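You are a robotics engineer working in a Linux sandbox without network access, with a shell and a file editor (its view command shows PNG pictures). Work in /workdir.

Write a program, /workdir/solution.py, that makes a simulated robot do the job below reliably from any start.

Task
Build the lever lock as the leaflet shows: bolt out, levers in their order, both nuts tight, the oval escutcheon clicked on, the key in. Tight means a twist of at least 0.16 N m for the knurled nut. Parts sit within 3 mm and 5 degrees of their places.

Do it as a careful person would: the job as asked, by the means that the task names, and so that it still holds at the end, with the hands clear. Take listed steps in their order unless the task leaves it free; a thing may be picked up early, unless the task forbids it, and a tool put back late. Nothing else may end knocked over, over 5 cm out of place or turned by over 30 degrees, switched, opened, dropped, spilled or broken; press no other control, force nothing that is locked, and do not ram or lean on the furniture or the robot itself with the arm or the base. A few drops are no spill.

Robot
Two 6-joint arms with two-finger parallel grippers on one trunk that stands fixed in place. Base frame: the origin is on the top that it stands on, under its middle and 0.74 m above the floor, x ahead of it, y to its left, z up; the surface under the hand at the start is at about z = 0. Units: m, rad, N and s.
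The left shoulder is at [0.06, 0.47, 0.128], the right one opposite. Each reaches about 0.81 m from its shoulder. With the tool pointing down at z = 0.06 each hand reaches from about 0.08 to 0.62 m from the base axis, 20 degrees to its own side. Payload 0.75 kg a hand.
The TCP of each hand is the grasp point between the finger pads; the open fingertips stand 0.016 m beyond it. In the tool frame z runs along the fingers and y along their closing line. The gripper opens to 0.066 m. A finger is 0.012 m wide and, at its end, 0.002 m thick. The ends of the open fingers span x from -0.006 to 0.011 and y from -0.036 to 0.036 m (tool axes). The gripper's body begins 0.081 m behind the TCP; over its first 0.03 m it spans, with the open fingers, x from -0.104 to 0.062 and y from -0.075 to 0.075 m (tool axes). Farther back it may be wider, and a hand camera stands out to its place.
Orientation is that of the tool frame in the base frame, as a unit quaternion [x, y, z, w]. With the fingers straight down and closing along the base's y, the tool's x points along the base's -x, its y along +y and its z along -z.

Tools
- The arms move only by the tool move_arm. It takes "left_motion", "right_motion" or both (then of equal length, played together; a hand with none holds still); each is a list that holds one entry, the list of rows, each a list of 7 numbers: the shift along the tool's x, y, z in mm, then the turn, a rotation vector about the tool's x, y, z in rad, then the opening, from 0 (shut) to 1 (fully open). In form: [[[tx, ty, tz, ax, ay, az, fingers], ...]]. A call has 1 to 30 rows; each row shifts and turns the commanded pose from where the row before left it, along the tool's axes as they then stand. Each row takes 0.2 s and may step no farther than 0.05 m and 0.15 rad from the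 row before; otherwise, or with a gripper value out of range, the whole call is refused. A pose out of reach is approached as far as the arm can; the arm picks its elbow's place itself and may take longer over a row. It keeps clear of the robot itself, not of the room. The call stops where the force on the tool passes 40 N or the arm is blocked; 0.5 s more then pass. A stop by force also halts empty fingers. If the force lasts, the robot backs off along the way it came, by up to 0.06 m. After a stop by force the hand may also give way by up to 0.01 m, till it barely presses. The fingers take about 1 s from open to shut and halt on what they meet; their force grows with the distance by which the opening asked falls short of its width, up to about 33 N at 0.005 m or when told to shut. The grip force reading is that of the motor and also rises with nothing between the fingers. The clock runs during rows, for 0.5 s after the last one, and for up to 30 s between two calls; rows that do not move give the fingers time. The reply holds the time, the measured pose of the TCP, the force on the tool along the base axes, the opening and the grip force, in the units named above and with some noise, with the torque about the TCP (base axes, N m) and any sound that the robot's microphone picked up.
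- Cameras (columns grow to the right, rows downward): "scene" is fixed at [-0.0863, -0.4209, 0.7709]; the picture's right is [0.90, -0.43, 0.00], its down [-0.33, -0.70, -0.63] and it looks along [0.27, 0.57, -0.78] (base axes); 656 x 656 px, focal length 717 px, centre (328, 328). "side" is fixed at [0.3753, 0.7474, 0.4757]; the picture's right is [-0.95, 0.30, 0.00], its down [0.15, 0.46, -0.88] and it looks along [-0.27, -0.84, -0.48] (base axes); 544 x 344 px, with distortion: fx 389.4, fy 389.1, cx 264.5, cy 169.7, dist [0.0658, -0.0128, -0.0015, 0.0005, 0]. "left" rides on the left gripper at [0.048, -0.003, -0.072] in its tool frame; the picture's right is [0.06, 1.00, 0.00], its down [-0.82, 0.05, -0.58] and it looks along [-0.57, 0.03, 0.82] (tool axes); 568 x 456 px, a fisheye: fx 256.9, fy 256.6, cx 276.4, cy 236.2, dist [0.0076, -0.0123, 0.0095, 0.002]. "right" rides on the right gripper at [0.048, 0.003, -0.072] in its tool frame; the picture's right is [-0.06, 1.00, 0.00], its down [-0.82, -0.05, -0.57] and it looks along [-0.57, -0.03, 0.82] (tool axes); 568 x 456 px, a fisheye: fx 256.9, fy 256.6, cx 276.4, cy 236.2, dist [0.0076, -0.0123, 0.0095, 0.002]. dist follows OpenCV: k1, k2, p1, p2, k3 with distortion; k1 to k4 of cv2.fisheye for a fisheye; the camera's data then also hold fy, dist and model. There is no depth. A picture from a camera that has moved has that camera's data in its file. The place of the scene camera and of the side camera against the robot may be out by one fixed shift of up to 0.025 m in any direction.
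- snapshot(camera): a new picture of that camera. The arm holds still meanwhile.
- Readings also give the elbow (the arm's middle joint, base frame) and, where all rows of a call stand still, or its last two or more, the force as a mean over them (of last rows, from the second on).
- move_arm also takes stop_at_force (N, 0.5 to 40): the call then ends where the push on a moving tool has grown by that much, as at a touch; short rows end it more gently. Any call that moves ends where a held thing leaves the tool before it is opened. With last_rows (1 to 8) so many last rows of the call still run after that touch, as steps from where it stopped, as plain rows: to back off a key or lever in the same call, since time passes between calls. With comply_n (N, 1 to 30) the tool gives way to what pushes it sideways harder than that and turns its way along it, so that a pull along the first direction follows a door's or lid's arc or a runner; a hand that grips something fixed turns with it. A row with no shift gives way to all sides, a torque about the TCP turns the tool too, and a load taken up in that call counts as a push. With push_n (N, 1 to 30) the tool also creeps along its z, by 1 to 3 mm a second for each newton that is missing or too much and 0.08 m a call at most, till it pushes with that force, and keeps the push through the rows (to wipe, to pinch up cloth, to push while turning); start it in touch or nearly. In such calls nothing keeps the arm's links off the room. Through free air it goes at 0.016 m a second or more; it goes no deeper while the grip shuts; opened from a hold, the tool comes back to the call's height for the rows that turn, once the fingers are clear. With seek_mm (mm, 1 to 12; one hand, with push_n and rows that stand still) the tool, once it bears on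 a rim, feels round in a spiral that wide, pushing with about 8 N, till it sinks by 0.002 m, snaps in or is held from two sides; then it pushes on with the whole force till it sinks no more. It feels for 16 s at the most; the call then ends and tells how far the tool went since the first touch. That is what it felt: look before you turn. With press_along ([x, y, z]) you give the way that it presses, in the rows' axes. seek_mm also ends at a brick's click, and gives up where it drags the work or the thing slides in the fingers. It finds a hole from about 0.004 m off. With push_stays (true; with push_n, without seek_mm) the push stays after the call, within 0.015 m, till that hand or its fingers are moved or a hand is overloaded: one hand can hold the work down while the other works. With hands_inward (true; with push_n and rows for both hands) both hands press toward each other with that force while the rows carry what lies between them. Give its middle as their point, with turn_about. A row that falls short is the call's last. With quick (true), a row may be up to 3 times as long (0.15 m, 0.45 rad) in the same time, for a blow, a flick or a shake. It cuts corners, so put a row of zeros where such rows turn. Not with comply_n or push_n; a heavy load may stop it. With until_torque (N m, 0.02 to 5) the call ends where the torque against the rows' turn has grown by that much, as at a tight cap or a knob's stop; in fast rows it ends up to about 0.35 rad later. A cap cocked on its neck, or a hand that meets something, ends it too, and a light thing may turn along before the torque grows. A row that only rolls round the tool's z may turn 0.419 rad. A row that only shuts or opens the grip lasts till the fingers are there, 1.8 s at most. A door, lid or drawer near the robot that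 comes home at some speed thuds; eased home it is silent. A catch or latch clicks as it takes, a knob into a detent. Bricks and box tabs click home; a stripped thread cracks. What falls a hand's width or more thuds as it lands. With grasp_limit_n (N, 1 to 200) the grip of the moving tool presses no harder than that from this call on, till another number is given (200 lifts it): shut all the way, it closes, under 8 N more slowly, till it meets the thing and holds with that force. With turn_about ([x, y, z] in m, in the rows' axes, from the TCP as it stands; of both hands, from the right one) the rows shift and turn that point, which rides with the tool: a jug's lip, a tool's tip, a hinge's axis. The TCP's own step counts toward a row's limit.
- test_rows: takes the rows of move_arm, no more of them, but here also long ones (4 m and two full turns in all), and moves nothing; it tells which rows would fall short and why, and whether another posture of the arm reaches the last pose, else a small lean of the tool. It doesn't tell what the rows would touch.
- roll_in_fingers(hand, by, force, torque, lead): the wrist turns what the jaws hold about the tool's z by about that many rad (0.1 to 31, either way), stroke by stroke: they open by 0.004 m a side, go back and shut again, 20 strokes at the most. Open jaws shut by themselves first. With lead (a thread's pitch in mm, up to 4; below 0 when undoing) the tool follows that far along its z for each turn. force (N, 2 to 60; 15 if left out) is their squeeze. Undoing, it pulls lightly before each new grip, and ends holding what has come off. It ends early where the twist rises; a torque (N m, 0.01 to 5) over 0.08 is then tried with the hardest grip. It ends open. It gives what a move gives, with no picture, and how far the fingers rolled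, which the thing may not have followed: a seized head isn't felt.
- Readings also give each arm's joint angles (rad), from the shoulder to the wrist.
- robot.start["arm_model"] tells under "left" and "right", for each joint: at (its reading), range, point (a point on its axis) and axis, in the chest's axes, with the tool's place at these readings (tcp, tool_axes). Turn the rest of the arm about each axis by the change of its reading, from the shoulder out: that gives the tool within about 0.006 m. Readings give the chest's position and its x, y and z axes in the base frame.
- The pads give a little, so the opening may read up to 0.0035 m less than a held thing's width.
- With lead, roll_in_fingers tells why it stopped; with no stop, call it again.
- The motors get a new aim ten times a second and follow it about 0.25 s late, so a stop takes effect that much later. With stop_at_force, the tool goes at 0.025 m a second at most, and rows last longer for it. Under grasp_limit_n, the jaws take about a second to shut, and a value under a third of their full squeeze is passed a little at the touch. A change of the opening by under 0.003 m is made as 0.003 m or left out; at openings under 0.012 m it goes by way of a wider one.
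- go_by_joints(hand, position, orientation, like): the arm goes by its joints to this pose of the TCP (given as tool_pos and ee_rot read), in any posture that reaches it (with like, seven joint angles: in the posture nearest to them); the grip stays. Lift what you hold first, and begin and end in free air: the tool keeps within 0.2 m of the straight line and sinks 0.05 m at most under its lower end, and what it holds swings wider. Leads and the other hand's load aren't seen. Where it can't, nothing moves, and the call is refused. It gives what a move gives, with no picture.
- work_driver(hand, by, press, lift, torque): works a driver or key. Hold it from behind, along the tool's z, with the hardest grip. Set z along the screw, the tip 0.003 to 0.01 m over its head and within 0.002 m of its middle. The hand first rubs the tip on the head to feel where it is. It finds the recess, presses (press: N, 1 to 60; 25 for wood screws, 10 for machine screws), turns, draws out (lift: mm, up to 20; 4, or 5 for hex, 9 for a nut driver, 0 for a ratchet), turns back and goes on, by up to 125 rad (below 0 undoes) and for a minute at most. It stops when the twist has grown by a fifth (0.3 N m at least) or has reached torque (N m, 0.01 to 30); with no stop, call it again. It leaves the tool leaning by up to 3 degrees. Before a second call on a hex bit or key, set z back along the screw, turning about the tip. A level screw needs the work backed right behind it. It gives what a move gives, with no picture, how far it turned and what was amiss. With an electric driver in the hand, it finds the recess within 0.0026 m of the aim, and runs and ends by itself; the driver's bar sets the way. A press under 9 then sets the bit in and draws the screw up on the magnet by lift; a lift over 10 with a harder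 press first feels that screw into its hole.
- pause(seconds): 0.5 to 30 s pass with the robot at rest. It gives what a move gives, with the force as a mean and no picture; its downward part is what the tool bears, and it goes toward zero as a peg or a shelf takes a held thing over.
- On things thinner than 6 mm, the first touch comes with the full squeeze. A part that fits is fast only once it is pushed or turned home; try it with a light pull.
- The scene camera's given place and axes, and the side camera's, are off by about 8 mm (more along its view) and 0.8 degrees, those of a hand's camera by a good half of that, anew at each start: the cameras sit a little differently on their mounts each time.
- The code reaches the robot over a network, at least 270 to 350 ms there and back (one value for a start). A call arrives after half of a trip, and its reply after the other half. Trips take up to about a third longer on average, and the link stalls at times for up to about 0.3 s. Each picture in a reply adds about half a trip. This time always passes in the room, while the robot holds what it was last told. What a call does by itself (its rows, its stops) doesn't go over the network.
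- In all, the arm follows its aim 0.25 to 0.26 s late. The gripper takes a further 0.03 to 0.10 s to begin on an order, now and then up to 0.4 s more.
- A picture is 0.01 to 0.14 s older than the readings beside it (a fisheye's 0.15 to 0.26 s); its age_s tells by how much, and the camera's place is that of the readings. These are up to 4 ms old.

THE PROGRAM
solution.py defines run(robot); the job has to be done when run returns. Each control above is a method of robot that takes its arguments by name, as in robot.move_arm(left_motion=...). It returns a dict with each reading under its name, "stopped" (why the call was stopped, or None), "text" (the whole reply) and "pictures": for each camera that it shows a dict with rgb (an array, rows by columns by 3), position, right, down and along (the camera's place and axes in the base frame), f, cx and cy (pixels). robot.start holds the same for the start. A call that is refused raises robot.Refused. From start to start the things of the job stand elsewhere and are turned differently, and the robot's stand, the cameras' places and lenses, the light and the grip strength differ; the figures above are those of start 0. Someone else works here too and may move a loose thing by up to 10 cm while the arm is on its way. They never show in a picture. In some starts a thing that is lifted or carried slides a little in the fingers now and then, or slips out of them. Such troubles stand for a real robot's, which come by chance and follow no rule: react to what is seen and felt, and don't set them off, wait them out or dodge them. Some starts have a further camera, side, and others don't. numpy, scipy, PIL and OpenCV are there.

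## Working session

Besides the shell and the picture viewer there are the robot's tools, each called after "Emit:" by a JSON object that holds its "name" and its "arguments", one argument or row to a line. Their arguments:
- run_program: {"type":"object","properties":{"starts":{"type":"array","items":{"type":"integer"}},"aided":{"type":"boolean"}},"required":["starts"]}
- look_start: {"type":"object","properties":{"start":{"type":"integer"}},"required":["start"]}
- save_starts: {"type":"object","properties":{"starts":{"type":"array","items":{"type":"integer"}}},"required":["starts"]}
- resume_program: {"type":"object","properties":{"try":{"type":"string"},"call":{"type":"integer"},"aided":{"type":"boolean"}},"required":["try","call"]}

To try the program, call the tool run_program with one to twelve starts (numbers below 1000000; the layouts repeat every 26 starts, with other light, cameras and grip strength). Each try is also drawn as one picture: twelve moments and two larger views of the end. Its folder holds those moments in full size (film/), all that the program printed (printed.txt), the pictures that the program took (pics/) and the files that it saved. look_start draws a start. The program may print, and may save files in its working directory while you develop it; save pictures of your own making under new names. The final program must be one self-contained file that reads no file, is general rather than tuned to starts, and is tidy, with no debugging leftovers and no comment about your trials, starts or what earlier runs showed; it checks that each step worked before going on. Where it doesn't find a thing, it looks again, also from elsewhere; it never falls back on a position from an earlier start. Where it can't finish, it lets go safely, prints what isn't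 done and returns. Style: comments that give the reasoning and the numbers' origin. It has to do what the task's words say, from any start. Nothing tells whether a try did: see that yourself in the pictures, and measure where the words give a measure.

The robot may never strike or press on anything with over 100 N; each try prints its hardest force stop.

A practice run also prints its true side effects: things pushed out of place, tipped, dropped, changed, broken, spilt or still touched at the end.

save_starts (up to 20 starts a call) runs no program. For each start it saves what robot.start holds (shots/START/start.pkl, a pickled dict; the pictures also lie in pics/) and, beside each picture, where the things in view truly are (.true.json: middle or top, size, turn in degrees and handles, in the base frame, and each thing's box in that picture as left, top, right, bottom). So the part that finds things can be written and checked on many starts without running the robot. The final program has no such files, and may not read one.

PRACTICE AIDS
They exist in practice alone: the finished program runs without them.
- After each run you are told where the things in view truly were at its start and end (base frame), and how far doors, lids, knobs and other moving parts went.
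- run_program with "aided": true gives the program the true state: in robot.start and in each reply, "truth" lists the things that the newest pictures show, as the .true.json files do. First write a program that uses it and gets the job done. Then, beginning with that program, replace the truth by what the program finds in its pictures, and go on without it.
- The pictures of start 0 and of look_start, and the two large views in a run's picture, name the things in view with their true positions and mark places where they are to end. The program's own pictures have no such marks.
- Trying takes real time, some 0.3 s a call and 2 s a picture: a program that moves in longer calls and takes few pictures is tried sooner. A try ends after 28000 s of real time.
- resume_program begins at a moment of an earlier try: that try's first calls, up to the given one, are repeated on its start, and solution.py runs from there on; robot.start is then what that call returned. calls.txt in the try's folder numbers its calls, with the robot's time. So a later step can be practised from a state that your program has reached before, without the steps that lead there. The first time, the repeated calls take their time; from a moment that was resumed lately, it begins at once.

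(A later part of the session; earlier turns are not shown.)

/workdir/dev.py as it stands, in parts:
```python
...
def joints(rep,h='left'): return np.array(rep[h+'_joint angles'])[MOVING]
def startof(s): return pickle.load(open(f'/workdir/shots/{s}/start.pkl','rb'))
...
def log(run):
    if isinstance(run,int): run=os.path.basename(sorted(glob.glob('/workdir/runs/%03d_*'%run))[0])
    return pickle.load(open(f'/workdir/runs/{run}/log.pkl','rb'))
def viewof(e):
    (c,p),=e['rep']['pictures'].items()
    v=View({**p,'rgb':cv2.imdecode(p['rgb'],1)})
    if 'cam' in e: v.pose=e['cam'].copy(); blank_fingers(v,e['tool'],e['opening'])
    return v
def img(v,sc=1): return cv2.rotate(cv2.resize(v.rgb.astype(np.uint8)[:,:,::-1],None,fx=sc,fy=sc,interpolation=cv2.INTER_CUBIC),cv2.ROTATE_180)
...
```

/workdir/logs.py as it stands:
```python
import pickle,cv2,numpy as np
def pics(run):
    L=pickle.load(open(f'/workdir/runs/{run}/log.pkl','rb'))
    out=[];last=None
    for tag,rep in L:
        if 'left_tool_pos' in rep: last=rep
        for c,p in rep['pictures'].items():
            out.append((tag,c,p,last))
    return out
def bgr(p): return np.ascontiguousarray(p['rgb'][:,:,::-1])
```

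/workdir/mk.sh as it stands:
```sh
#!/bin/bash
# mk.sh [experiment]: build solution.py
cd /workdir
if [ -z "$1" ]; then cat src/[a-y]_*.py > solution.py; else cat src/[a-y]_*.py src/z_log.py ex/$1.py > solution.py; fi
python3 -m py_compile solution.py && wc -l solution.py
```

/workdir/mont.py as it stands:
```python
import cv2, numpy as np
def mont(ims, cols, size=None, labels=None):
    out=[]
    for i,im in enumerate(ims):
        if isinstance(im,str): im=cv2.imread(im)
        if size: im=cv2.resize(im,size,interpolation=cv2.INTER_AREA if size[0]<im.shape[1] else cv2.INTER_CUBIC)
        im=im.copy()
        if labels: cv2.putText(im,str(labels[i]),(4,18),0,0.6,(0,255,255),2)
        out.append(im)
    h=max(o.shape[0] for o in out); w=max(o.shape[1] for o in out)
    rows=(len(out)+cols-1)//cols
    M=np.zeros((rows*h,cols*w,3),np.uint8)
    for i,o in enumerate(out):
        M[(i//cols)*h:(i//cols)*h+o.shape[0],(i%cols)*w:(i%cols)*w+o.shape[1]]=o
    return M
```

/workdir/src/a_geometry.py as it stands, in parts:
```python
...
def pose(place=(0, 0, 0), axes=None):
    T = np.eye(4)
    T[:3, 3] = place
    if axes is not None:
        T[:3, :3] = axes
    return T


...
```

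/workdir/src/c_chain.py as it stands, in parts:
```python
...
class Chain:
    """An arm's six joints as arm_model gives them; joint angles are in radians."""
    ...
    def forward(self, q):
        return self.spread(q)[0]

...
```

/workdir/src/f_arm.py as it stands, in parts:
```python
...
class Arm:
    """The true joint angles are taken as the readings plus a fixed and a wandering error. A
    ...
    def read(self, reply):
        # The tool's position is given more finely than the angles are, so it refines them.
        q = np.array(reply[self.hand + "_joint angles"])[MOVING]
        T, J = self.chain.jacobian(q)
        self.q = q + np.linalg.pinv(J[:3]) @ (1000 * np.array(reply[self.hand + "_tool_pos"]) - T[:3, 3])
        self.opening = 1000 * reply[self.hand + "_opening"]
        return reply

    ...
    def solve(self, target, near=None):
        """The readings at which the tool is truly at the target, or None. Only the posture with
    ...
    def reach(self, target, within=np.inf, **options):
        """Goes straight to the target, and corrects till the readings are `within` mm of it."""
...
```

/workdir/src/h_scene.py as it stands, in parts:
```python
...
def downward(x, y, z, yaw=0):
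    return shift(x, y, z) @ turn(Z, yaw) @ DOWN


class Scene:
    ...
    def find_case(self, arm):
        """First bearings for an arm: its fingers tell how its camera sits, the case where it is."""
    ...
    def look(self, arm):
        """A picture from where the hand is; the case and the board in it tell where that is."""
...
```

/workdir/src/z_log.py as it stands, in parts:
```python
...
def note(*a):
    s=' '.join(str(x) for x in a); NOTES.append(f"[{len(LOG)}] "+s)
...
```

```bash
cd /workdir && cat > t.py <<'EOF'
from dev import *
np.set_printoptions(precision=1, suppress=True, linewidth=200)
for run in ('009_start0','010_start0'):
    L=pickle.load(open(f'runs/{run}/log.pkl','rb')); ch=Chain(startof(0),'left')
    G={}
    for tag,r in L:
        q=joints(r); G.setdefault(tag,[]).append(np.r_[(r['cmd']-q)*1000,1000*np.array(r['left_tool_pos'])-ch.forward(r['cmd'])[:3,3]])
    for t,v in G.items():
        v=np.array(v)
        print(t,len(v),'mean',v.mean(0),'sd',v.std(0))
        if t in('down1','j0+2','j4+2','dither','back','still1','shift8'): print(v)
EOF
python3 t.py
```

```text
first 3 mean [ 4.   4.6  3.3  3.5 -0.3  2.3  2.7  0.2  3.1] sd [0.  2.2 6.2 0.2 2.8 1.  0.5 1.  1.9]
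pause 24 mean [ 1.3  0.2  3.8  3.3 -0.3 -0.1  1.9 -0.5  1.4] sd [1.5 2.8 3.1 0.  1.3 1.  0.7 0.3 1.7]
still1 20 mean [ 1.7  0.4  3.3  3.3 -0.6  0.9  1.7 -0.3  1. ] sd [0.7 1.  0.8 0.  0.9 0.  0.3 0.1 0.4]
[[ 2.   1.1  4.9  3.3 -1.1  0.9  2.2 -0.4  1.5]
 [ 2.   1.1  4.9  3.3 -1.1  0.9  2.1 -0.4  1.4]
 [ 2.   1.1  4.9  3.3 -1.1  0.9  2.1 -0.3  1.3]
 [ 2.   1.1  4.9  3.3 -1.1  0.9  1.9 -0.3  1.4]
 [ 2.   1.1  2.9  3.3 -1.1  0.9  1.9 -0.3  1.4]
 [ 2.   1.1  2.9  3.3 -1.1  0.9  1.9 -0.3  1.3]
 [ 2.   1.1  2.9  3.3 -1.1  0.9  1.8 -0.3  1.2]
 [ 2.   1.1  2.9  3.3 -1.1  0.9  1.8 -0.3  1.1]
 [ 2.   1.1  2.9  3.3 -1.1  0.9  1.8 -0.2  1.1]
 [ 2.   1.1  2.9  3.3 -1.1  0.9  1.8 -0.2  1. ]
 [ 2.   1.1  2.9  3.3 -1.1  0.9  1.7 -0.2  1. ]
 [ 2.   1.1  2.9  3.3 -1.1  0.9  1.7 -0.2  0.9]
 [ 2.   1.1  2.9  3.3 -1.1  0.9  1.4 -0.3  0.7]
 [ 2.  -0.9  2.9  3.3 -1.1  0.9  1.4 -0.3  0.7]
 [ 2.  -0.9  2.9  3.3 -1.1  0.9  1.4 -0.3  0.6]
 [ 2.  -0.9  2.9  3.3  0.9  0.9  1.3 -0.3  0.6]
 [ 2.  -0.9  2.9  3.3  0.9  0.9  1.3 -0.3  0.5]
 [-0.  -0.9  2.9  3.3  0.9  0.9  1.3 -0.3  0.5]
 [-0.  -0.9  2.9  3.3  0.9  0.9  1.3 -0.3  0.5]
 [-0.  -0.9  2.9  3.3  0.9  0.9  1.3 -0.3  0.4]]
still5 12 mean [-0.  -0.9  2.8  3.3  0.9 -0.7  1.3 -0.3  0.1] sd [0.  0.  0.6 0.  0.  0.7 0.1 0.  0.1]
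down1 20 mean [-0.   3.8  7.4  3.4 -1.2 -1.1  1.7 -1.7  3.7] sd [0.  2.4 2.7 0.  2.5 0.  0.2 0.4 1.3]
[[-0.  -1.9  3.   3.3  0.8 -1.1  1.4 -0.8  0.5]
 [-0.  -0.9  5.   3.3  1.8 -1.1  1.6 -1.5  1.6]
 [-0.   0.2  7.   3.3  1.7 -1.1  1.7 -1.9  2.4]
 [-0.   1.2  7.   3.3  0.6 -1.1  1.8 -2.2  3.1]
 [-0.   2.3  9.   3.3 -0.4 -1.1  1.8 -2.2  3.9]
 [-0.   3.4  3.   3.3  3.5 -1.1  1.5 -1.1  2.2]
 [-0.   3.4  5.   3.3  0.5 -1.1  1.4 -1.3  2.3]
 [-0.   2.5  6.9  3.3 -0.6 -1.1  1.5 -1.4  3.1]
 [-0.   3.6  6.9  3.3 -0.6 -1.1  1.6 -1.7  3.8]
 [-0.   4.7  6.8  3.4 -1.7 -1.1  1.6 -1.2  4.1]
 [-0.   5.9  3.7  3.4  0.3 -1.1  1.6 -1.3  3.7]
 [-0.   7.   5.6  3.4 -2.7 -1.1  1.5 -1.2  4.3]
 [-0.   6.1  7.5  3.4 -0.8 -1.1  1.8 -1.9  4.4]
 [-0.   5.3  7.4  3.4  0.2 -1.1  1.7 -1.7  4.5]
 [-0.   5.4  8.3  3.4 -2.9 -1.1  1.8 -1.7  4.2]
 [-0.   4.6 10.2  3.4 -4.9 -1.1  1.8 -1.8  4.9]
 [-0.   5.8 12.   3.4 -3.9 -1.1  2.1 -2.3  5. ]
 [-0.   5.  11.9  3.4 -4.  -1.1  1.9 -2.2  5.4]
 [-0.   6.2  9.7  3.4 -5.  -1.1  1.9 -2.2  5.4]
 [-0.   5.4 11.6  3.4 -6.  -1.1  2.  -2.2  5.5]]
up2 10 mean [-0.  -6.6 -4.5  3.3  1.5 -1.1  0.2  1.3 -4.2] sd [0.  5.6 6.1 0.  2.7 0.  0.8 1.7 4. ]
j4+2 15 mean [ -0.  -10.2  -5.3   4.    3.7  -1.1   0.4   1.3  -5.7] sd [0.  1.5 2.3 0.9 3.6 0.  0.5 0.9 1.2]
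[[ -0.  -12.9 -11.1   3.3   4.9  -1.1  -0.4   2.4  -8.2]
 [ -0.  -12.9  -9.1   3.3   4.9  -1.1  -0.3   2.1  -7.9]
 [ -0.  -10.9  -9.1   3.3   4.9  -1.1  -0.2   1.8  -7.5]
 [ -0.  -10.9  -6.1   5.3  -5.1  -1.1  -0.2   3.   -6.1]
 [ -0.  -10.9  -4.1   5.3  -3.1  -1.1   0.    2.5  -5.8]
 [ -0.  -10.9  -4.1   5.3   0.9  -1.1   0.4   1.7  -5.6]
 [ -0.   -9.9  -4.1   5.3   2.9  -1.1   0.6   1.4  -5.4]
 [ -0.   -9.9  -4.1   5.3   7.9  -1.1   1.2   0.1  -5.5]
 [ -0.   -9.9  -4.1   3.3   4.9  -1.1   0.7   0.7  -5.3]
 [ -0.   -9.9  -4.1   3.3   2.9  -1.1   0.6   1.2  -5.1]
 [ -0.   -9.9  -4.1   3.3   4.9  -1.1   0.8   0.8  -5. ]
 [ -0.   -9.9  -4.1   3.3   6.9  -1.1   0.9   0.5  -4.9]
 [ -0.   -7.9  -4.1   3.3   3.9  -1.1   0.4   1.   -4.8]
 [ -0.   -7.9  -4.1   3.3   5.9  -1.1   0.6   0.6  -4.6]
 [ -0.   -7.9  -4.1   3.3   7.9  -1.1   0.6   0.2  -4.4]]
j4-2 15 mean [-0.6 -5.1 -4.2  3.3  0.7 -1.1  0.2  1.2 -3.5] sd [0.5 1.  1.5 0.7 2.4 0.  0.2 0.5 0.6]
j0+2 12 mean [ 5.1 -4.  -1.2  5.8  2.4 -3.6  3.1  1.1 -2.1] sd [2.  0.  0.4 0.9 2.5 1.1 0.8 0.3 0.2]
[[ 1.  -3.9 -2.1  5.3 -1.1 -1.1  1.1  1.2 -2.4]
 [ 3.  -3.9 -1.1  5.3 -1.1 -1.1  1.9  1.5 -2.3]
 [ 5.  -3.9 -1.1  5.3 -3.1 -4.1  2.3  1.9 -2.1]
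 [ 3.  -4.  -1.1  7.3  2.9 -4.1  3.   1.  -2.2]
 [ 5.  -4.  -1.1  7.3  3.9 -4.1  3.7  1.1 -2.2]
 [ 5.  -4.  -1.1  7.3  3.9 -4.1  3.5  0.9 -2.1]
 [ 6.  -4.  -1.1  5.3  3.9 -4.1  3.6  1.1 -2.1]
 [ 6.  -4.  -1.1  5.3  3.9 -4.1  3.5  0.8 -2. ]
 [ 6.  -4.  -1.1  5.3  3.9 -4.1  3.9  0.9 -1.9]
 [ 5.  -4.  -1.1  5.3  3.9 -4.1  2.7  0.7 -1.9]
 [ 7.  -4.  -1.1  5.3  3.9 -4.1  3.4  0.9 -1.9]
 [ 9.  -4.  -2.1  5.3  3.9 -4.1  4.   1.2 -1.9]]
j0-2 12 mean [-3.7 -3.1 -2.   4.3  3.7 -2.4 -0.3 -0.4 -1.8] sd [4.4 0.3 0.  1.  0.4 0.7 1.8 0.7 0.1]
away 10 mean [-0.8 -3.3 -1.6  5.7 -0.2 -3.1  0.5  0.7 -1.9] sd [ 5.3 11.2 10.9  4.   2.8  8.9  3.6  1.9  1.6]
back 10 mean [-0.6 -1.7 -3.7  5.1  2.4 -2.3  0.5  1.1 -2. ] sd [ 6.  11.5 10.9  2.2  5.7  7.5  3.6  2.1  2. ]
[[ -3.    8.  -11.    2.3   0.9   7.9  -2.    2.7  -0.3]
 [  9.  -11.    5.    3.3   5.9  -2.1   5.4   0.3  -3.4]
 [ -7.    6.   -2.    3.3 -11.1   5.9  -2.9   1.7   1.7]
 [  6.  -17.    8.    5.3   3.9 -11.1   4.2  -1.4  -4.2]
 [ -7.    8.  -14.    7.3   0.9   0.9  -3.1   3.3  -0.7]
 [  7.   -6.   -6.    5.3   9.9  -4.1   3.6   1.6  -4.3]
 [ -5.   13.  -21.    2.3   3.9   5.9  -3.4   4.   -0.8]
 [  2.  -18.   15.    9.3  -1.1  -9.1   4.4  -2.4  -3.2]
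 [ -8.   11.  -14.    5.3   0.9  -1.1  -3.9   2.6  -0.4]
 [ -0.  -11.    3.    7.3   9.9 -16.1   2.4  -1.6  -4.2]]
dither 10 mean [-1.5 -1.8 -2.1  3.7  0.3 -2.6 -0.   0.6 -1.5] sd [2.4 3.8 3.4 0.8 2.8 1.9 1.  1.1 1.4]
[[ -1.   -1.   -2.    3.3  -4.1  -2.1  -0.5   1.   -0.8]
 [  4.   -4.   -4.    5.3  -1.1  -2.1   1.9   2.3  -3. ]
 [ -3.    3.   -2.    3.3   3.9  -4.1  -0.3  -0.5   0.2]
 [ -0.  -10.   -2.    3.3   0.9  -2.1   1.    1.   -4.8]
 [ -3.    3.   -6.    5.3  -1.1  -4.1  -0.9   1.6  -0.7]
 [ -5.   -3.    3.    3.3  -3.1  -6.1  -1.   -0.7  -1. ]
 [ -1.   -3.    3.    3.3  -1.1   0.9   0.8  -0.2  -0.6]
 [ -0.   -3.   -4.    3.3   0.9  -1.1   0.3   1.5  -2.1]
 [ -3.   -3.    1.    3.3   3.9  -4.1  -0.3  -1.3  -0.8]
 [ -3.    3.   -8.    3.3   3.9  -1.1  -1.3   1.   -1.3]]
first 3 mean [ 4.   4.6  3.3  3.5 -0.3  6.   2.4  0.2  2.9] sd [0.  2.2 6.2 0.2 2.8 2.9 0.5 1.  1.9]
xa 10 mean [ -5.6 -15.8  -0.    2.5   3.4  -9.4  -1.1  -1.3  -6.6] sd [2.5 2.4 2.1 0.3 2.5 2.1 0.9 0.8 1.1]
shift1 10 mean [ 4.8  4.7  4.   2.3 -3.2  3.6  2.4  0.5  3. ] sd [2.7 2.2 2.1 0.  2.  2.4 1.2 0.7 1. ]
xb 10 mean [ -7.5 -23.1   1.6   2.4   4.  -10.4  -1.5  -2.1  -9. ] sd [2.8 5.8 1.  0.  4.8 2.1 0.9 1.3 1.9]
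shift8 10 mean [ 5.4 -3.5  6.2  2.3  1.1  1.7  3.2 -0.9  0.3] sd [1.5 4.9 1.2 0.  3.2 1.8 0.4 1.  1.7]
[[  6.    3.1   4.9   2.3  -1.1   2.9   3.1   0.4   2.4]
 [  6.    1.1   4.9   2.3  -6.1   0.9   2.7   0.7   2. ]
 [  6.    3.1   4.9   2.3  -1.1   2.9   3.1  -0.3   2.6]
 [  6.   -0.9   5.9   2.3   0.9   2.9   3.4  -0.6   1.1]
 [  6.   -0.9   5.9   2.3   2.9   0.9   3.1  -0.9   1.1]
 [  7.   -5.9   5.9   2.3   0.9   2.9   3.7  -0.5  -0.7]
 [  4.   -7.9   5.9   2.3   3.9   0.9   2.9  -1.6  -1.3]
 [  7.  -10.9   7.9   2.3   0.9   4.9   4.3  -0.8  -2.6]
 [  4.   -7.9   7.9   2.3   3.9  -1.1   3.   -2.4  -1.2]
 [  2.   -7.9   7.9   2.3   5.9  -1.1   3.   -2.7  -0.7]]
xc 10 mean [ -9.  -31.2   6.4   2.4   6.9 -13.   -1.4  -4.2 -10.8] sd [2.3 2.9 1.9 0.  3.4 1.9 0.6 0.8 1. ]
shift1still 10 mean [ -0.9 -10.7  10.9   2.3   3.3  -2.2   1.7  -3.4  -1.4] sd [1.8 2.9 1.9 0.  3.2 1.8 0.6 0.9 0.7]
xd 10 mean [-10.2 -27.4  12.6   3.2   6.  -14.3  -0.8  -5.9  -7.7] sd [1.8 3.3 7.5 1.4 6.  2.5 0.6 1.3 1.2]
turn1 10 mean [ 0.1 -3.9 -5.   7.9 11.3 -1.1  1.7  0.1 -3.1] sd [2.1 3.4 7.5 0.9 4.7 1.5 1.  1.3 1.5]
xe 10 mean [-10.1 -32.2  12.    1.8   9.5 -14.2  -0.8  -6.2  -9.7] sd [2.3 3.1 5.  2.1 2.7 2.3 1.3 1.  0.7]
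turn1still 10 mean [-0.2 -9.8 -4.   6.  13.8 -1.9  1.7 -1.  -5.3] sd [3.6 4.7 5.7 1.8 2.9 2.9 1.8 0.8 0.7]
xf 10 mean [-10.5 -30.7  12.7   3.    9.5 -13.8  -0.7  -6.3  -9.1] sd [3.5 2.9 3.7 2.6 4.2 4.4 0.9 1.1 1. ]
xg 10 mean [-12.1 -12.9  -7.7   6.4  15.1  -1.5  -2.8  -2.2  -7.6] sd [2.  2.6 2.6 1.3 2.4 2.9 0.6 0.8 1. ]
turnshift 10 mean [ 0.8 -7.  -1.8  5.7 10.5 -0.7  2.2 -0.8 -3.4] sd [1.  2.2 2.8 0.8 2.3 1.6 0.4 0.5 0.8]
xh 10 mean [-10.1 -23.3  -7.1   5.4  17.6 -11.4  -1.9  -2.5 -11.7] sd [2.2 3.1 1.7 0.  2.5 2.1 1.  0.8 0.8]
stopforce 10 mean [ 1.3 -2.9 -3.1  5.3 12.8  0.6  2.3 -0.9 -2. ] sd [2.2 2.8 2.6 0.  2.9 2.  0.8 0.8 0.7]
```

```bash
cd /workdir && cat mont.py && python3 - <<'EOF'
import cv2,numpy as np
ims=[cv2.resize(cv2.imread(f'shots/{s}/pics/000_scene.png'),(400,400),interpolation=cv2.INTER_AREA) for s in range(1,21)]
for s,i in enumerate(ims): cv2.putText(i,str(s+1),(5,20),0,.7,(0,0,255),2)
cv2.imwrite('v/a.png',np.vstack([np.hstack(ims[k:k+5]) for k in range(0,20,5)]))
EOF
```

```text
import cv2, numpy as np
def mont(ims, cols, size=None, labels=None):
    out=[]
    for i,im in enumerate(ims):
        if isinstance(im,str): im=cv2.imread(im)
        if size: im=cv2.resize(im,size,interpolation=cv2.INTER_AREA if size[0]<im.shape[1] else cv2.INTER_CUBIC)
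        im=im.copy()
        if labels: cv2.putText(im,str(labels[i]),(4,18),0,0.6,(0,255,255),2)
        out.append(im)
    h=max(o.shape[0] for o in out); w=max(o.shape[1] for o in out)
    rows=(len(out)+cols-1)//cols
    M=np.zeros((rows*h,cols*w,3),np.uint8)
    for i,o in enumerate(out):
        M[(i//cols)*h:(i//cols)*h+o.shape[0],(i%cols)*w:(i%cols)*w+o.shape[1]]=o
    return M
```

View /workdir/v/a.png

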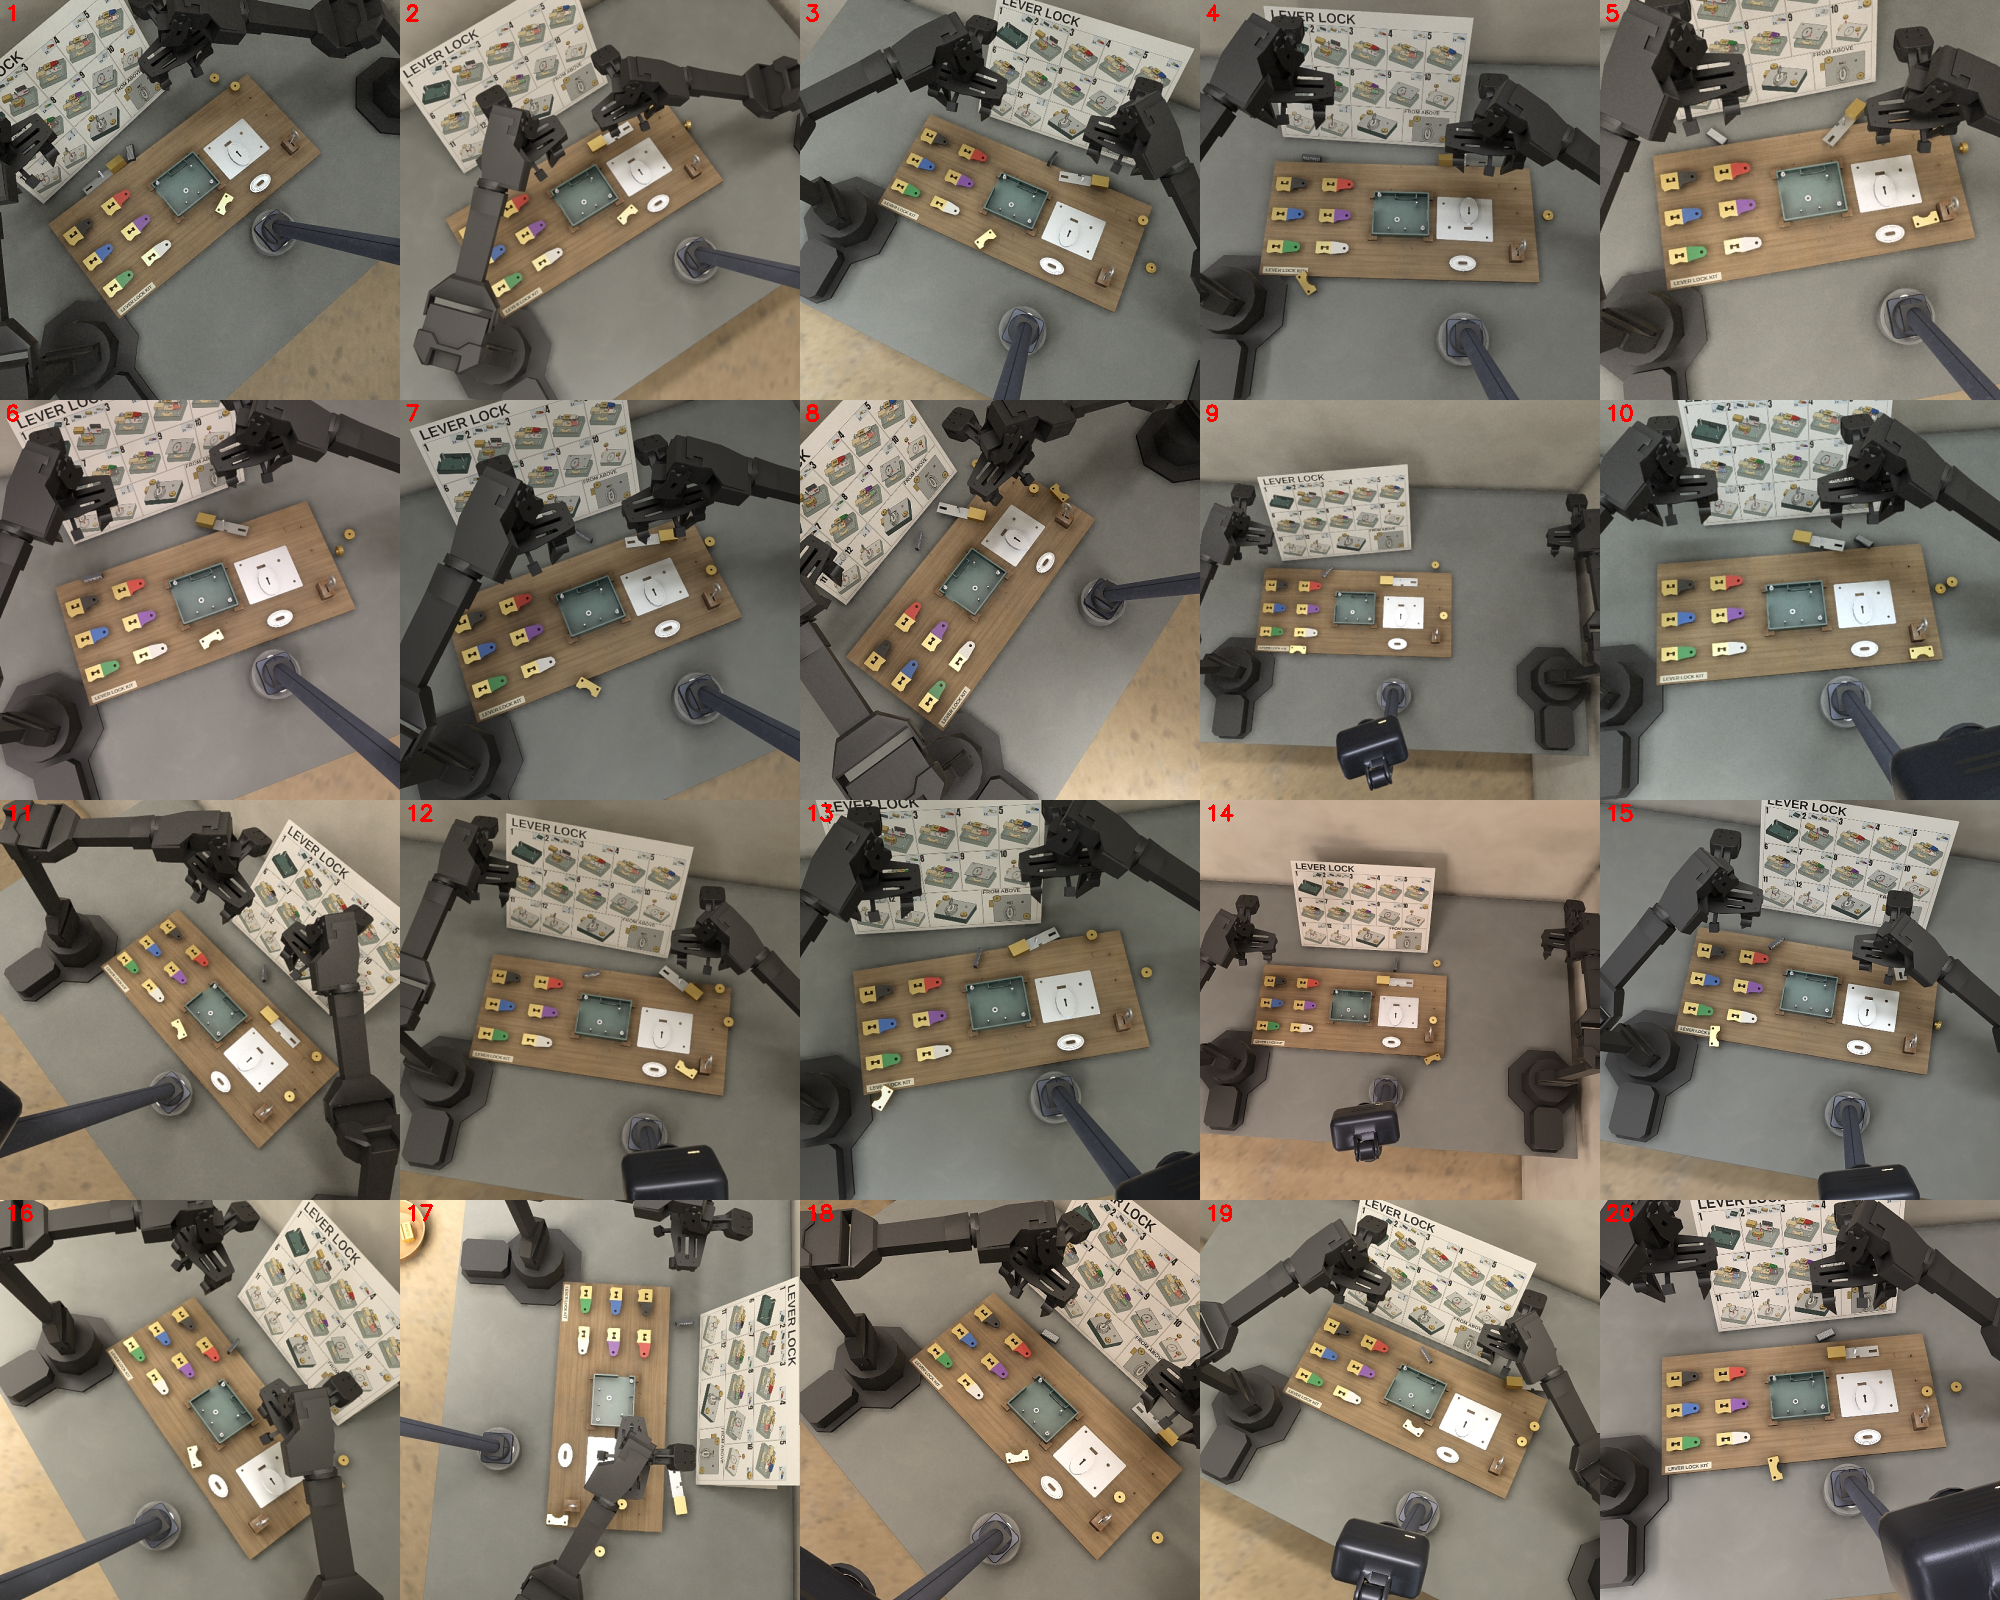

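```bash
cd /workdir && cat > ex/e2.py <<'EOF'
def work(robot):
    scene=Scene(robot); L,R=scene.left,scene.right
    R.reach(pose(R.state[:3])@downward(320,-430,200,0))
    scene.find_case(L)
    for st in [(-50,10,180,0),(-60,170,180,0),(40,190,180,0),(140,170,180,0),(140,-10,180,0)]:
        try: L.reach(downward(*st)); scene.look(L)
        except Trouble as e: note(st,e); print(st,e)
    L.reach(pose(L.state[:3])@downward(320,430,200,0))
    scene.find_case(R)
    for st in [(130,-170,180,0),(130,-310,180,0),(-40,-310,180,0),(-40,-190,180,0)]:
        try: R.reach(downward(*st)); scene.look(R)
        except Trouble as e: note(st,e); print(st,e)
EOF
./mk.sh e2 && cat > t.py <<'EOF'
from dev import *
class R_: pass
for s,C in ((0,(211,80)),(9,(261,130))):
    r=R_(); r.start=startof(s)
    for h,sts in (('left',[(-50,10,180,0),(-60,170,180,0),(40,190,180,0),(140,170,180,0),(140,-10,180,0)]),('right',[(130,-170,180,0),(130,-310,180,0),(-40,-310,180,0),(-40,-190,180,0)])):
        a=Arm(r,h); a.state[:2]=-np.array(C)
        for st in sts: print(s,h,st,a.solve(downward(*st)), np.hypot(st[0]+C[0]-48,st[1]+C[1]))
EOF
python3 t.py
```

```text
1259 solution.py
0 left (-50, 10, 180, 0) [1.31 0.12 1.54 0.   1.48 1.31] 144.46106741956464
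0 left (-60, 170, 180, 0) [ 1.18 -0.39  2.08  0.    1.45  1.18] 270.38676003088614
0 left (40, 190, 180, 0) [ 0.81 -0.26  1.97  0.    1.43  0.81] 337.80023682644156
0 left (140, 170, 180, 0) [0.65 0.02 1.66 0.   1.46 0.65] 392.82184256988563
0 left (140, -10, 180, 0) [0.94 0.5  0.97 0.   1.67 0.94] 310.9807067970616
0 right (130, -170, 180, 0) [0.93 0.4  1.13 0.   1.61 0.93] 306.5110112214568
0 right (130, -310, 180, 0) [0.71 0.04 1.64 0.   1.46 0.71] 372.4902683292545
0 right (-40, -310, 180, 0) [ 1.14 -0.3   2.01  0.    1.44  1.14] 260.82369524259104
0 right (-40, -190, 180, 0) [1.27 0.06 1.61 0.   1.46 1.27] 165.01212076693034
9 left (-50, 10, 180, 0) [1.14 0.02 1.67 0.   1.45 1.14] 214.8697279748825
9 left (-60, 170, 180, 0) [ 0.88 -0.45  2.13  0.    1.46  0.88] 336.7625276066207
9 left (40, 190, 180, 0) [ 0.56 -0.24  1.95  0.    1.43  0.56] 407.932592470864
9 left (140, 170, 180, 0) [0.46 0.08 1.6  0.   1.47 0.46] 463.25910676423837
9 left (140, -10, 180, 0) [0.8  0.47 1.02 0.   1.65 0.8 ] 372.83910739084223
9 right (130, -170, 180, 0) None 345.3244850861288
9 right (130, -310, 180, 0) [0.72 0.28 1.32 0.   1.55 0.72] 387.3615881834439
9 right (-40, -310, 180, 0) [ 1.06 -0.08  1.79  0.    1.44  1.06] 249.65776575143823
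9 right (-40, -190, 180, 0) [1.2  0.28 1.31 0.   1.55 1.2 ] 183.10925700247927
```

```bash
cd /workdir && sed -i 's/(130,-170,180,0),(130,-310/(110,-195,180,0),(130,-310/' ex/e2.py && ./mk.sh e2
```

```text
1259 solution.py
```

Emit:
{"name": "run_program", "arguments": {
  "starts": [0,1,2,3,4,5],
  "aided": true
}}

```text
start 0: the program ran to its end; ended at 64 s after 26 calls; force stops 0; side effects: none; picture: runs/013_start0/film.png
truly, at the start (base frame, m): lock bolt middle [0.361, -0.003, 0.019], turned 99.0 degrees; red-tipped lever middle [0.278, 0.226, 0.023], turned -90.0 degrees; white-tipped lever middle [0.131, 0.226, 0.023], turned -90.0 degrees; blue-tipped lever middle [0.204, 0.331, 0.023], turned -90.0 degrees; black-tipped lever middle [0.277, 0.331, 0.023], turned -90.0 degrees; green-tipped lever middle [0.13, 0.331, 0.023], turned -90.0 degrees; purple-tipped lever middle [0.203, 0.226, 0.023], turned -90.0 degrees; spring comb middle [0.333, 0.146, 0.022], turned -177.0 degrees; ward block middle [0.086, 0.117, 0.02], turned -167.0 degrees; lock cap middle [0.206, -0.07, 0.019], turned -90.0 degrees; six-lever key middle [0.133, -0.17, 0.054], turned -90.0 degrees; knurled nut middle [0.237, -0.252, 0.007], turned 69.0 degrees; knurled nut middle [0.21, -0.272, 0.007], turned 146.0 degrees; oval escutcheon middle [0.105, -0.055, 0.024], turned 0.0 degrees; lock leaflet middle [0.508, 0.077, 0.133], turned -87.0 degrees; lever lock case middle [0.211, 0.08, 0.03], turned -90.0 degrees
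truly, at the end (base frame, m): lock bolt middle [0.361, -0.003, 0.019], turned 99.0 degrees; red-tipped lever middle [0.278, 0.226, 0.023], turned -90.0 degrees; white-tipped lever middle [0.131, 0.226, 0.023], turned -90.0 degrees; blue-tipped lever middle [0.204, 0.331, 0.023], turned -90.0 degrees; black-tipped lever middle [0.277, 0.331, 0.023], turned -90.0 degrees; green-tipped lever middle [0.13, 0.331, 0.023], turned -90.0 degrees; purple-tipped lever middle [0.203, 0.226, 0.023], turned -90.0 degrees; spring comb middle [0.333, 0.146, 0.022], turned -177.0 degrees; ward block middle [0.086, 0.117, 0.02], turned -167.0 degrees; lock cap middle [0.206, -0.07, 0.019], turned -90.0 degrees; six-lever key middle [0.133, -0.17, 0.054], turned -90.0 degrees; knurled nut middle [0.237, -0.252, 0.007], turned 69.0 degrees; knurled nut middle [0.21, -0.272, 0.007], turned 146.0 degrees; oval escutcheon middle [0.105, -0.055, 0.024], turned 0.0 degrees; lever lock case middle [0.211, 0.08, 0.03], turned -90.0 degrees; lock kit board middle [0.205, 0.08, 0.019], turned -90.0 degrees
calls 26 secs 73

start 1: the program ran to its end; ended at 66 s after 26 calls; force stops 0; side effects: none; picture: runs/013_start1/film.png
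truly, at the start (base frame, m): lock bolt middle [0.356, 0.212, 0.018], turned 92.0 degrees; red-tipped lever middle [0.277, 0.226, 0.023], turned -90.0 degrees; white-tipped lever middle [0.13, 0.226, 0.023], turned -90.0 degrees; blue-tipped lever middle [0.204, 0.331, 0.023], turned -90.0 degrees; black-tipped lever middle [0.276, 0.331, 0.023], turned -90.0 degrees; green-tipped lever middle [0.13, 0.331, 0.023], turned -90.0 degrees; purple-tipped lever middle [0.203, 0.226, 0.023], turned -90.0 degrees; spring comb middle [0.357, 0.13, 0.011], turned 152.0 degrees; ward block middle [0.119, 0.042, 0.02], turned 111.0 degrees; lock cap middle [0.206, -0.07, 0.019], turned -90.0 degrees; six-lever key middle [0.133, -0.17, 0.054], turned -90.0 degrees; knurled nut middle [0.328, -0.169, 0.019], turned 53.0 degrees; knurled nut middle [0.382, -0.149, 0.007], turned 12.0 degrees; oval escutcheon middle [0.105, -0.055, 0.024], turned 0.0 degrees; lever lock case middle [0.211, 0.08, 0.03], turned -90.0 degrees; lock kit board middle [0.205, 0.08, 0.019], turned -90.0 degrees
truly, at the end (base frame, m): lock bolt middle [0.356, 0.212, 0.018], turned 92.0 degrees; red-tipped lever middle [0.277, 0.226, 0.023], turned -90.0 degrees; white-tipped lever middle [0.13, 0.226, 0.023], turned -90.0 degrees; blue-tipped lever middle [0.204, 0.331, 0.023], turned -90.0 degrees; black-tipped lever middle [0.276, 0.331, 0.023], turned -90.0 degrees; green-tipped lever middle [0.13, 0.331, 0.023], turned -90.0 degrees; purple-tipped lever middle [0.203, 0.226, 0.023], turned -90.0 degrees; spring comb middle [0.357, 0.13, 0.011], turned 152.0 degrees; ward block middle [0.119, 0.042, 0.02], turned 111.0 degrees; lock cap middle [0.206, -0.07, 0.019], turned -90.0 degrees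; six-lever key middle [0.133, -0.17, 0.054], turned -90.0 degrees; knurled nut middle [0.328, -0.169, 0.019], turned 53.0 degrees; knurled nut middle [0.382, -0.149, 0.007], turned 12.0 degrees; oval escutcheon middle [0.105, -0.055, 0.024], turned 0.0 degrees; lever lock case middle [0.211, 0.08, 0.03], turned -90.0 degrees; lock kit board middle [0.205, 0.08, 0.019], turned -90.0 degrees
calls 26 secs 79

start 2: the program ran to its end; ended at 64 s after 25 calls; force stops 0; side effects: none; picture: runs/013_start2/film.png
truly, at the start (base frame, m): lock bolt middle [0.355, -0.003, 0.025], turned -90.0 degrees; red-tipped lever middle [0.328, 0.276, 0.023], turned -90.0 degrees; white-tipped lever middle [0.181, 0.276, 0.023], turned -90.0 degrees; blue-tipped lever middle [0.254, 0.381, 0.023], turned -90.0 degrees; black-tipped lever middle [0.327, 0.381, 0.023], turned -90.0 degrees; green-tipped lever middle [0.18, 0.381, 0.023], turned -90.0 degrees; purple-tipped lever middle [0.253, 0.276, 0.023], turned -90.0 degrees; spring comb middle [0.414, -0.037, 0.004], turned 25.0 degrees; ward block middle [0.17, 0.071, 0.02], turned 102.0 degrees; lock cap middle [0.256, -0.02, 0.019], turned -90.0 degrees; six-lever key middle [0.183, -0.12, 0.054], turned -90.0 degrees; knurled nut middle [0.363, -0.134, 0.019], turned -123.0 degrees; knurled nut middle [0.283, -0.178, 0.012], turned 159.0 degrees; oval escutcheon middle [0.155, -0.005, 0.024], turned 0.0 degrees; lever lock case middle [0.261, 0.13, 0.03], turned -90.0 degrees; lock kit board middle [0.255, 0.13, 0.019], turned -90.0 degrees
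truly, at the end (base frame, m): lock bolt middle [0.355, -0.003, 0.025], turned -90.0 degrees; red-tipped lever middle [0.328, 0.276, 0.023], turned -90.0 degrees; white-tipped lever middle [0.181, 0.276, 0.023], turned -90.0 degrees; blue-tipped lever middle [0.254, 0.381, 0.023], turned -90.0 degrees; black-tipped lever middle [0.327, 0.381, 0.023], turned -90.0 degrees; green-tipped lever middle [0.18, 0.381, 0.023], turned -90.0 degrees; purple-tipped lever middle [0.253, 0.276, 0.023], turned -90.0 degrees; spring comb middle [0.414, -0.037, 0.004], turned 25.0 degrees; ward block middle [0.17, 0.071, 0.02], turned 102.0 degrees; lock cap middle [0.256, -0.02, 0.019], turned -90.0 degrees; six-lever key middle [0.183, -0.12, 0.054], turned -90.0 degrees; knurled nut middle [0.363, -0.134, 0.019], turned -123.0 degrees; knurled nut middle [0.283, -0.178, 0.012], turned 159.0 degrees; oval escutcheon middle [0.155, -0.005, 0.024], turned 0.0 degrees; lever lock case middle [0.261, 0.13, 0.03], turned -90.0 degrees; lock kit board middle [0.255, 0.13, 0.019], turned -90.0 degrees
calls 25 secs 69

start 3: the program ran to its end; ended at 64 s after 26 calls; force stops 0; side effects: none; picture: runs/013_start3/film.png
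truly, at the start (base frame, m): lock bolt middle [0.382, 0.005, 0.025], turned 104.0 degrees; red-tipped lever middle [0.328, 0.276, 0.023], turned -90.0 degrees; white-tipped lever middle [0.181, 0.276, 0.023], turned -90.0 degrees; blue-tipped lever middle [0.254, 0.381, 0.023], turned -90.0 degrees; black-tipped lever middle [0.327, 0.381, 0.023], turned -90.0 degrees; green-tipped lever middle [0.18, 0.381, 0.023], turned -90.0 degrees; purple-tipped lever middle [0.253, 0.276, 0.023], turned -90.0 degrees; spring comb middle [0.402, 0.095, 0.017], turned 173.0 degrees; ward block middle [0.148, 0.157, 0.02], turned 153.0 degrees; lock cap middle [0.256, -0.02, 0.019], turned -90.0 degrees; six-lever key middle [0.183, -0.12, 0.054], turned -90.0 degrees; knurled nut middle [0.342, -0.157, 0.019], turned 50.0 degrees; knurled nut middle [0.249, -0.213, 0.007], turned 103.0 degrees; oval escutcheon middle [0.155, -0.005, 0.024], turned 0.0 degrees; lever lock case middle [0.261, 0.13, 0.03], turned -90.0 degrees; lock kit board middle [0.255, 0.13, 0.019], turned -90.0 degrees
truly, at the end (base frame, m): lock bolt middle [0.382, 0.005, 0.025], turned 104.0 degrees; red-tipped lever middle [0.328, 0.276, 0.023], turned -90.0 degrees; white-tipped lever middle [0.181, 0.276, 0.023], turned -90.0 degrees; blue-tipped lever middle [0.254, 0.381, 0.023], turned -90.0 degrees; black-tipped lever middle [0.327, 0.381, 0.023], turned -90.0 degrees; green-tipped lever middle [0.18, 0.381, 0.023], turned -90.0 degrees; purple-tipped lever middle [0.253, 0.276, 0.023], turned -90.0 degrees; spring comb middle [0.402, 0.095, 0.017], turned 173.0 degrees; ward block middle [0.148, 0.157, 0.02], turned 153.0 degrees; lock cap middle [0.256, -0.02, 0.019], turned -90.0 degrees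; six-lever key middle [0.183, -0.12, 0.054], turned -90.0 degrees; knurled nut middle [0.342, -0.157, 0.019], turned 50.0 degrees; knurled nut middle [0.249, -0.213, 0.007], turned 103.0 degrees; oval escutcheon middle [0.155, -0.005, 0.024], turned 0.0 degrees; lever lock case middle [0.261, 0.13, 0.03], turned -90.0 degrees; lock kit board middle [0.255, 0.13, 0.019], turned -90.0 degrees
calls 26 secs 67

start 4: the program ran to its end; ended at 64 s after 25 calls; force stops 0; side effects: none; picture: runs/013_start4/film.png
truly, at the start (base frame, m): lock bolt middle [0.406, -0.014, 0.018], turned -89.0 degrees; red-tipped lever middle [0.328, 0.276, 0.023], turned -90.0 degrees; white-tipped lever middle [0.181, 0.276, 0.023], turned -90.0 degrees; blue-tipped lever middle [0.254, 0.381, 0.023], turned -90.0 degrees; black-tipped lever middle [0.327, 0.381, 0.023], turned -90.0 degrees; green-tipped lever middle [0.18, 0.381, 0.023], turned -90.0 degrees; purple-tipped lever middle [0.253, 0.276, 0.023], turned -90.0 degrees; spring comb middle [0.403, 0.345, 0.01], turned -94.0 degrees; ward block middle [0.106, 0.325, 0.015], turned -144.0 degrees; lock cap middle [0.258, -0.013, 0.019], turned 88.0 degrees; six-lever key middle [0.183, -0.12, 0.054], turned -90.0 degrees; knurled nut middle [0.274, -0.203, 0.007], turned 25.0 degrees; knurled nut middle [0.421, -0.136, 0.007], turned -28.0 degrees; oval escutcheon middle [0.155, -0.005, 0.024], turned 0.0 degrees; lever lock case middle [0.261, 0.13, 0.03], turned -90.0 degrees; lock kit board middle [0.255, 0.13, 0.019], turned -90.0 degrees
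truly, at the end (base frame, m): lock bolt middle [0.406, -0.014, 0.018], turned -89.0 degrees; red-tipped lever middle [0.328, 0.276, 0.023], turned -90.0 degrees; white-tipped lever middle [0.181, 0.276, 0.023], turned -90.0 degrees; blue-tipped lever middle [0.254, 0.381, 0.023], turned -90.0 degrees; black-tipped lever middle [0.327, 0.381, 0.023], turned -90.0 degrees; green-tipped lever middle [0.18, 0.381, 0.023], turned -90.0 degrees; purple-tipped lever middle [0.253, 0.276, 0.023], turned -90.0 degrees; spring comb middle [0.403, 0.345, 0.01], turned -94.0 degrees; ward block middle [0.106, 0.325, 0.015], turned -144.0 degrees; lock cap middle [0.258, -0.013, 0.019], turned 88.0 degrees; six-lever key middle [0.183, -0.12, 0.054], turned -90.0 degrees; knurled nut middle [0.274, -0.203, 0.007], turned 25.0 degrees; knurled nut middle [0.421, -0.136, 0.007], turned -28.0 degrees; oval escutcheon middle [0.155, -0.005, 0.024], turned 0.0 degrees; lever lock case middle [0.261, 0.13, 0.03], turned -90.0 degrees; lock kit board middle [0.255, 0.13, 0.019], turned -90.0 degrees
calls 25 secs 75

start 5: the program ran to its end; ended at 64 s after 25 calls; force stops 0; side effects: none; picture: runs/013_start5/film.png
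truly, at the start (base frame, m): lock bolt middle [0.395, 0.037, 0.024], turned 131.0 degrees; red-tipped lever middle [0.327, 0.276, 0.023], turned -90.0 degrees; white-tipped lever middle [0.18, 0.276, 0.023], turned -90.0 degrees; blue-tipped lever middle [0.254, 0.381, 0.023], turned -90.0 degrees; black-tipped lever middle [0.326, 0.381, 0.023], turned -90.0 degrees; green-tipped lever middle [0.18, 0.381, 0.023], turned -90.0 degrees; purple-tipped lever middle [0.253, 0.276, 0.023], turned -90.0 degrees; spring comb middle [0.412, 0.299, 0.004], turned 45.0 degrees; ward block middle [0.17, -0.078, 0.02], turned -85.0 degrees; lock cap middle [0.256, -0.02, 0.019], turned -90.0 degrees; six-lever key middle [0.183, -0.12, 0.054], turned -90.0 degrees; knurled nut middle [0.304, -0.19, 0.011], turned 180.0 degrees; knurled nut middle [0.416, -0.128, 0.007], turned 162.0 degrees; oval escutcheon middle [0.155, -0.005, 0.024], turned 0.0 degrees; lever lock case middle [0.261, 0.13, 0.03], turned -90.0 degrees; lock kit board middle [0.255, 0.13, 0.019], turned -90.0 degrees
truly, at the end (base frame, m): lock bolt middle [0.395, 0.037, 0.024], turned 131.0 degrees; red-tipped lever middle [0.327, 0.276, 0.023], turned -90.0 degrees; white-tipped lever middle [0.18, 0.276, 0.023], turned -90.0 degrees; blue-tipped lever middle [0.254, 0.381, 0.023], turned -90.0 degrees; black-tipped lever middle [0.326, 0.381, 0.023], turned -90.0 degrees; green-tipped lever middle [0.18, 0.381, 0.023], turned -90.0 degrees; purple-tipped lever middle [0.253, 0.276, 0.023], turned -90.0 degrees; spring comb middle [0.412, 0.299, 0.004], turned 45.0 degrees; ward block middle [0.17, -0.078, 0.02], turned -85.0 degrees; lock cap middle [0.256, -0.02, 0.019], turned -90.0 degrees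; six-lever key middle [0.183, -0.12, 0.054], turned -90.0 degrees; knurled nut middle [0.304, -0.19, 0.011], turned 180.0 degrees; knurled nut middle [0.416, -0.128, 0.007], turned 162.0 degrees; oval escutcheon middle [0.155, -0.005, 0.024], turned 0.0 degrees; lever lock case middle [0.261, 0.13, 0.03], turned -90.0 degrees; lock kit board middle [0.255, 0.13, 0.019], turned -90.0 degrees
calls 25 secs 76
```

```bash
cd /workdir && cat >> dev.py <<'EOF'
def views(run): return [(e,viewof(e)) for e in log(run) if 'cam' in e]
EOF
cat > t.py <<'EOF'
from dev import *
V=views('013_start2')
cv2.imwrite('v/a.png',mont([img(v) for e,v in V],4))
print(open('runs/013_start2/notes.txt').read())
EOF
python3 t.py | grep world
```

```text
[3]   world 0.79 n948 jump [-20.33  10.59  -3.09   1.6    3.75  -0.86]
[5]   world 0.80 n1010 jump [ 0.33 -0.24 -0.2  -0.06 -0.03 -0.01]
[7]   world 0.80 n580 jump [ 1.14 -0.16 -0.05 -0.04  0.05 -0.02]
[9]   world 0.77 n755 jump [ 0.47  0.12 -0.31  0.03 -0.04  0.03]
[11]   world 0.81 n365 jump [ 0.28 -0.13 -0.64  0.1  -0.08  0.06]
[13]   world 0.80 n459 jump [ 0.46 -0.31 -0.72  0.1  -0.07 -0.04]
[17]   world 0.72 n916 jump [-19.32   0.94  -3.37  -0.52   1.91   1.4 ]
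[19]   world 0.79 n441 jump [ 2.8   2.04  0.76 -0.38 -0.24  0.07]
[21]   world 0.93 n68 jump [ 0.58 -0.3   0.51  0.05  0.11  0.04]
[23]   world 0.76 n685 jump [ 0.38  0.01  0.1  -0.08  0.34 -0.02]
[25]   world 0.79 n755 jump [-1.17  0.9  -0.61 -0.21  0.18  0.02]
```

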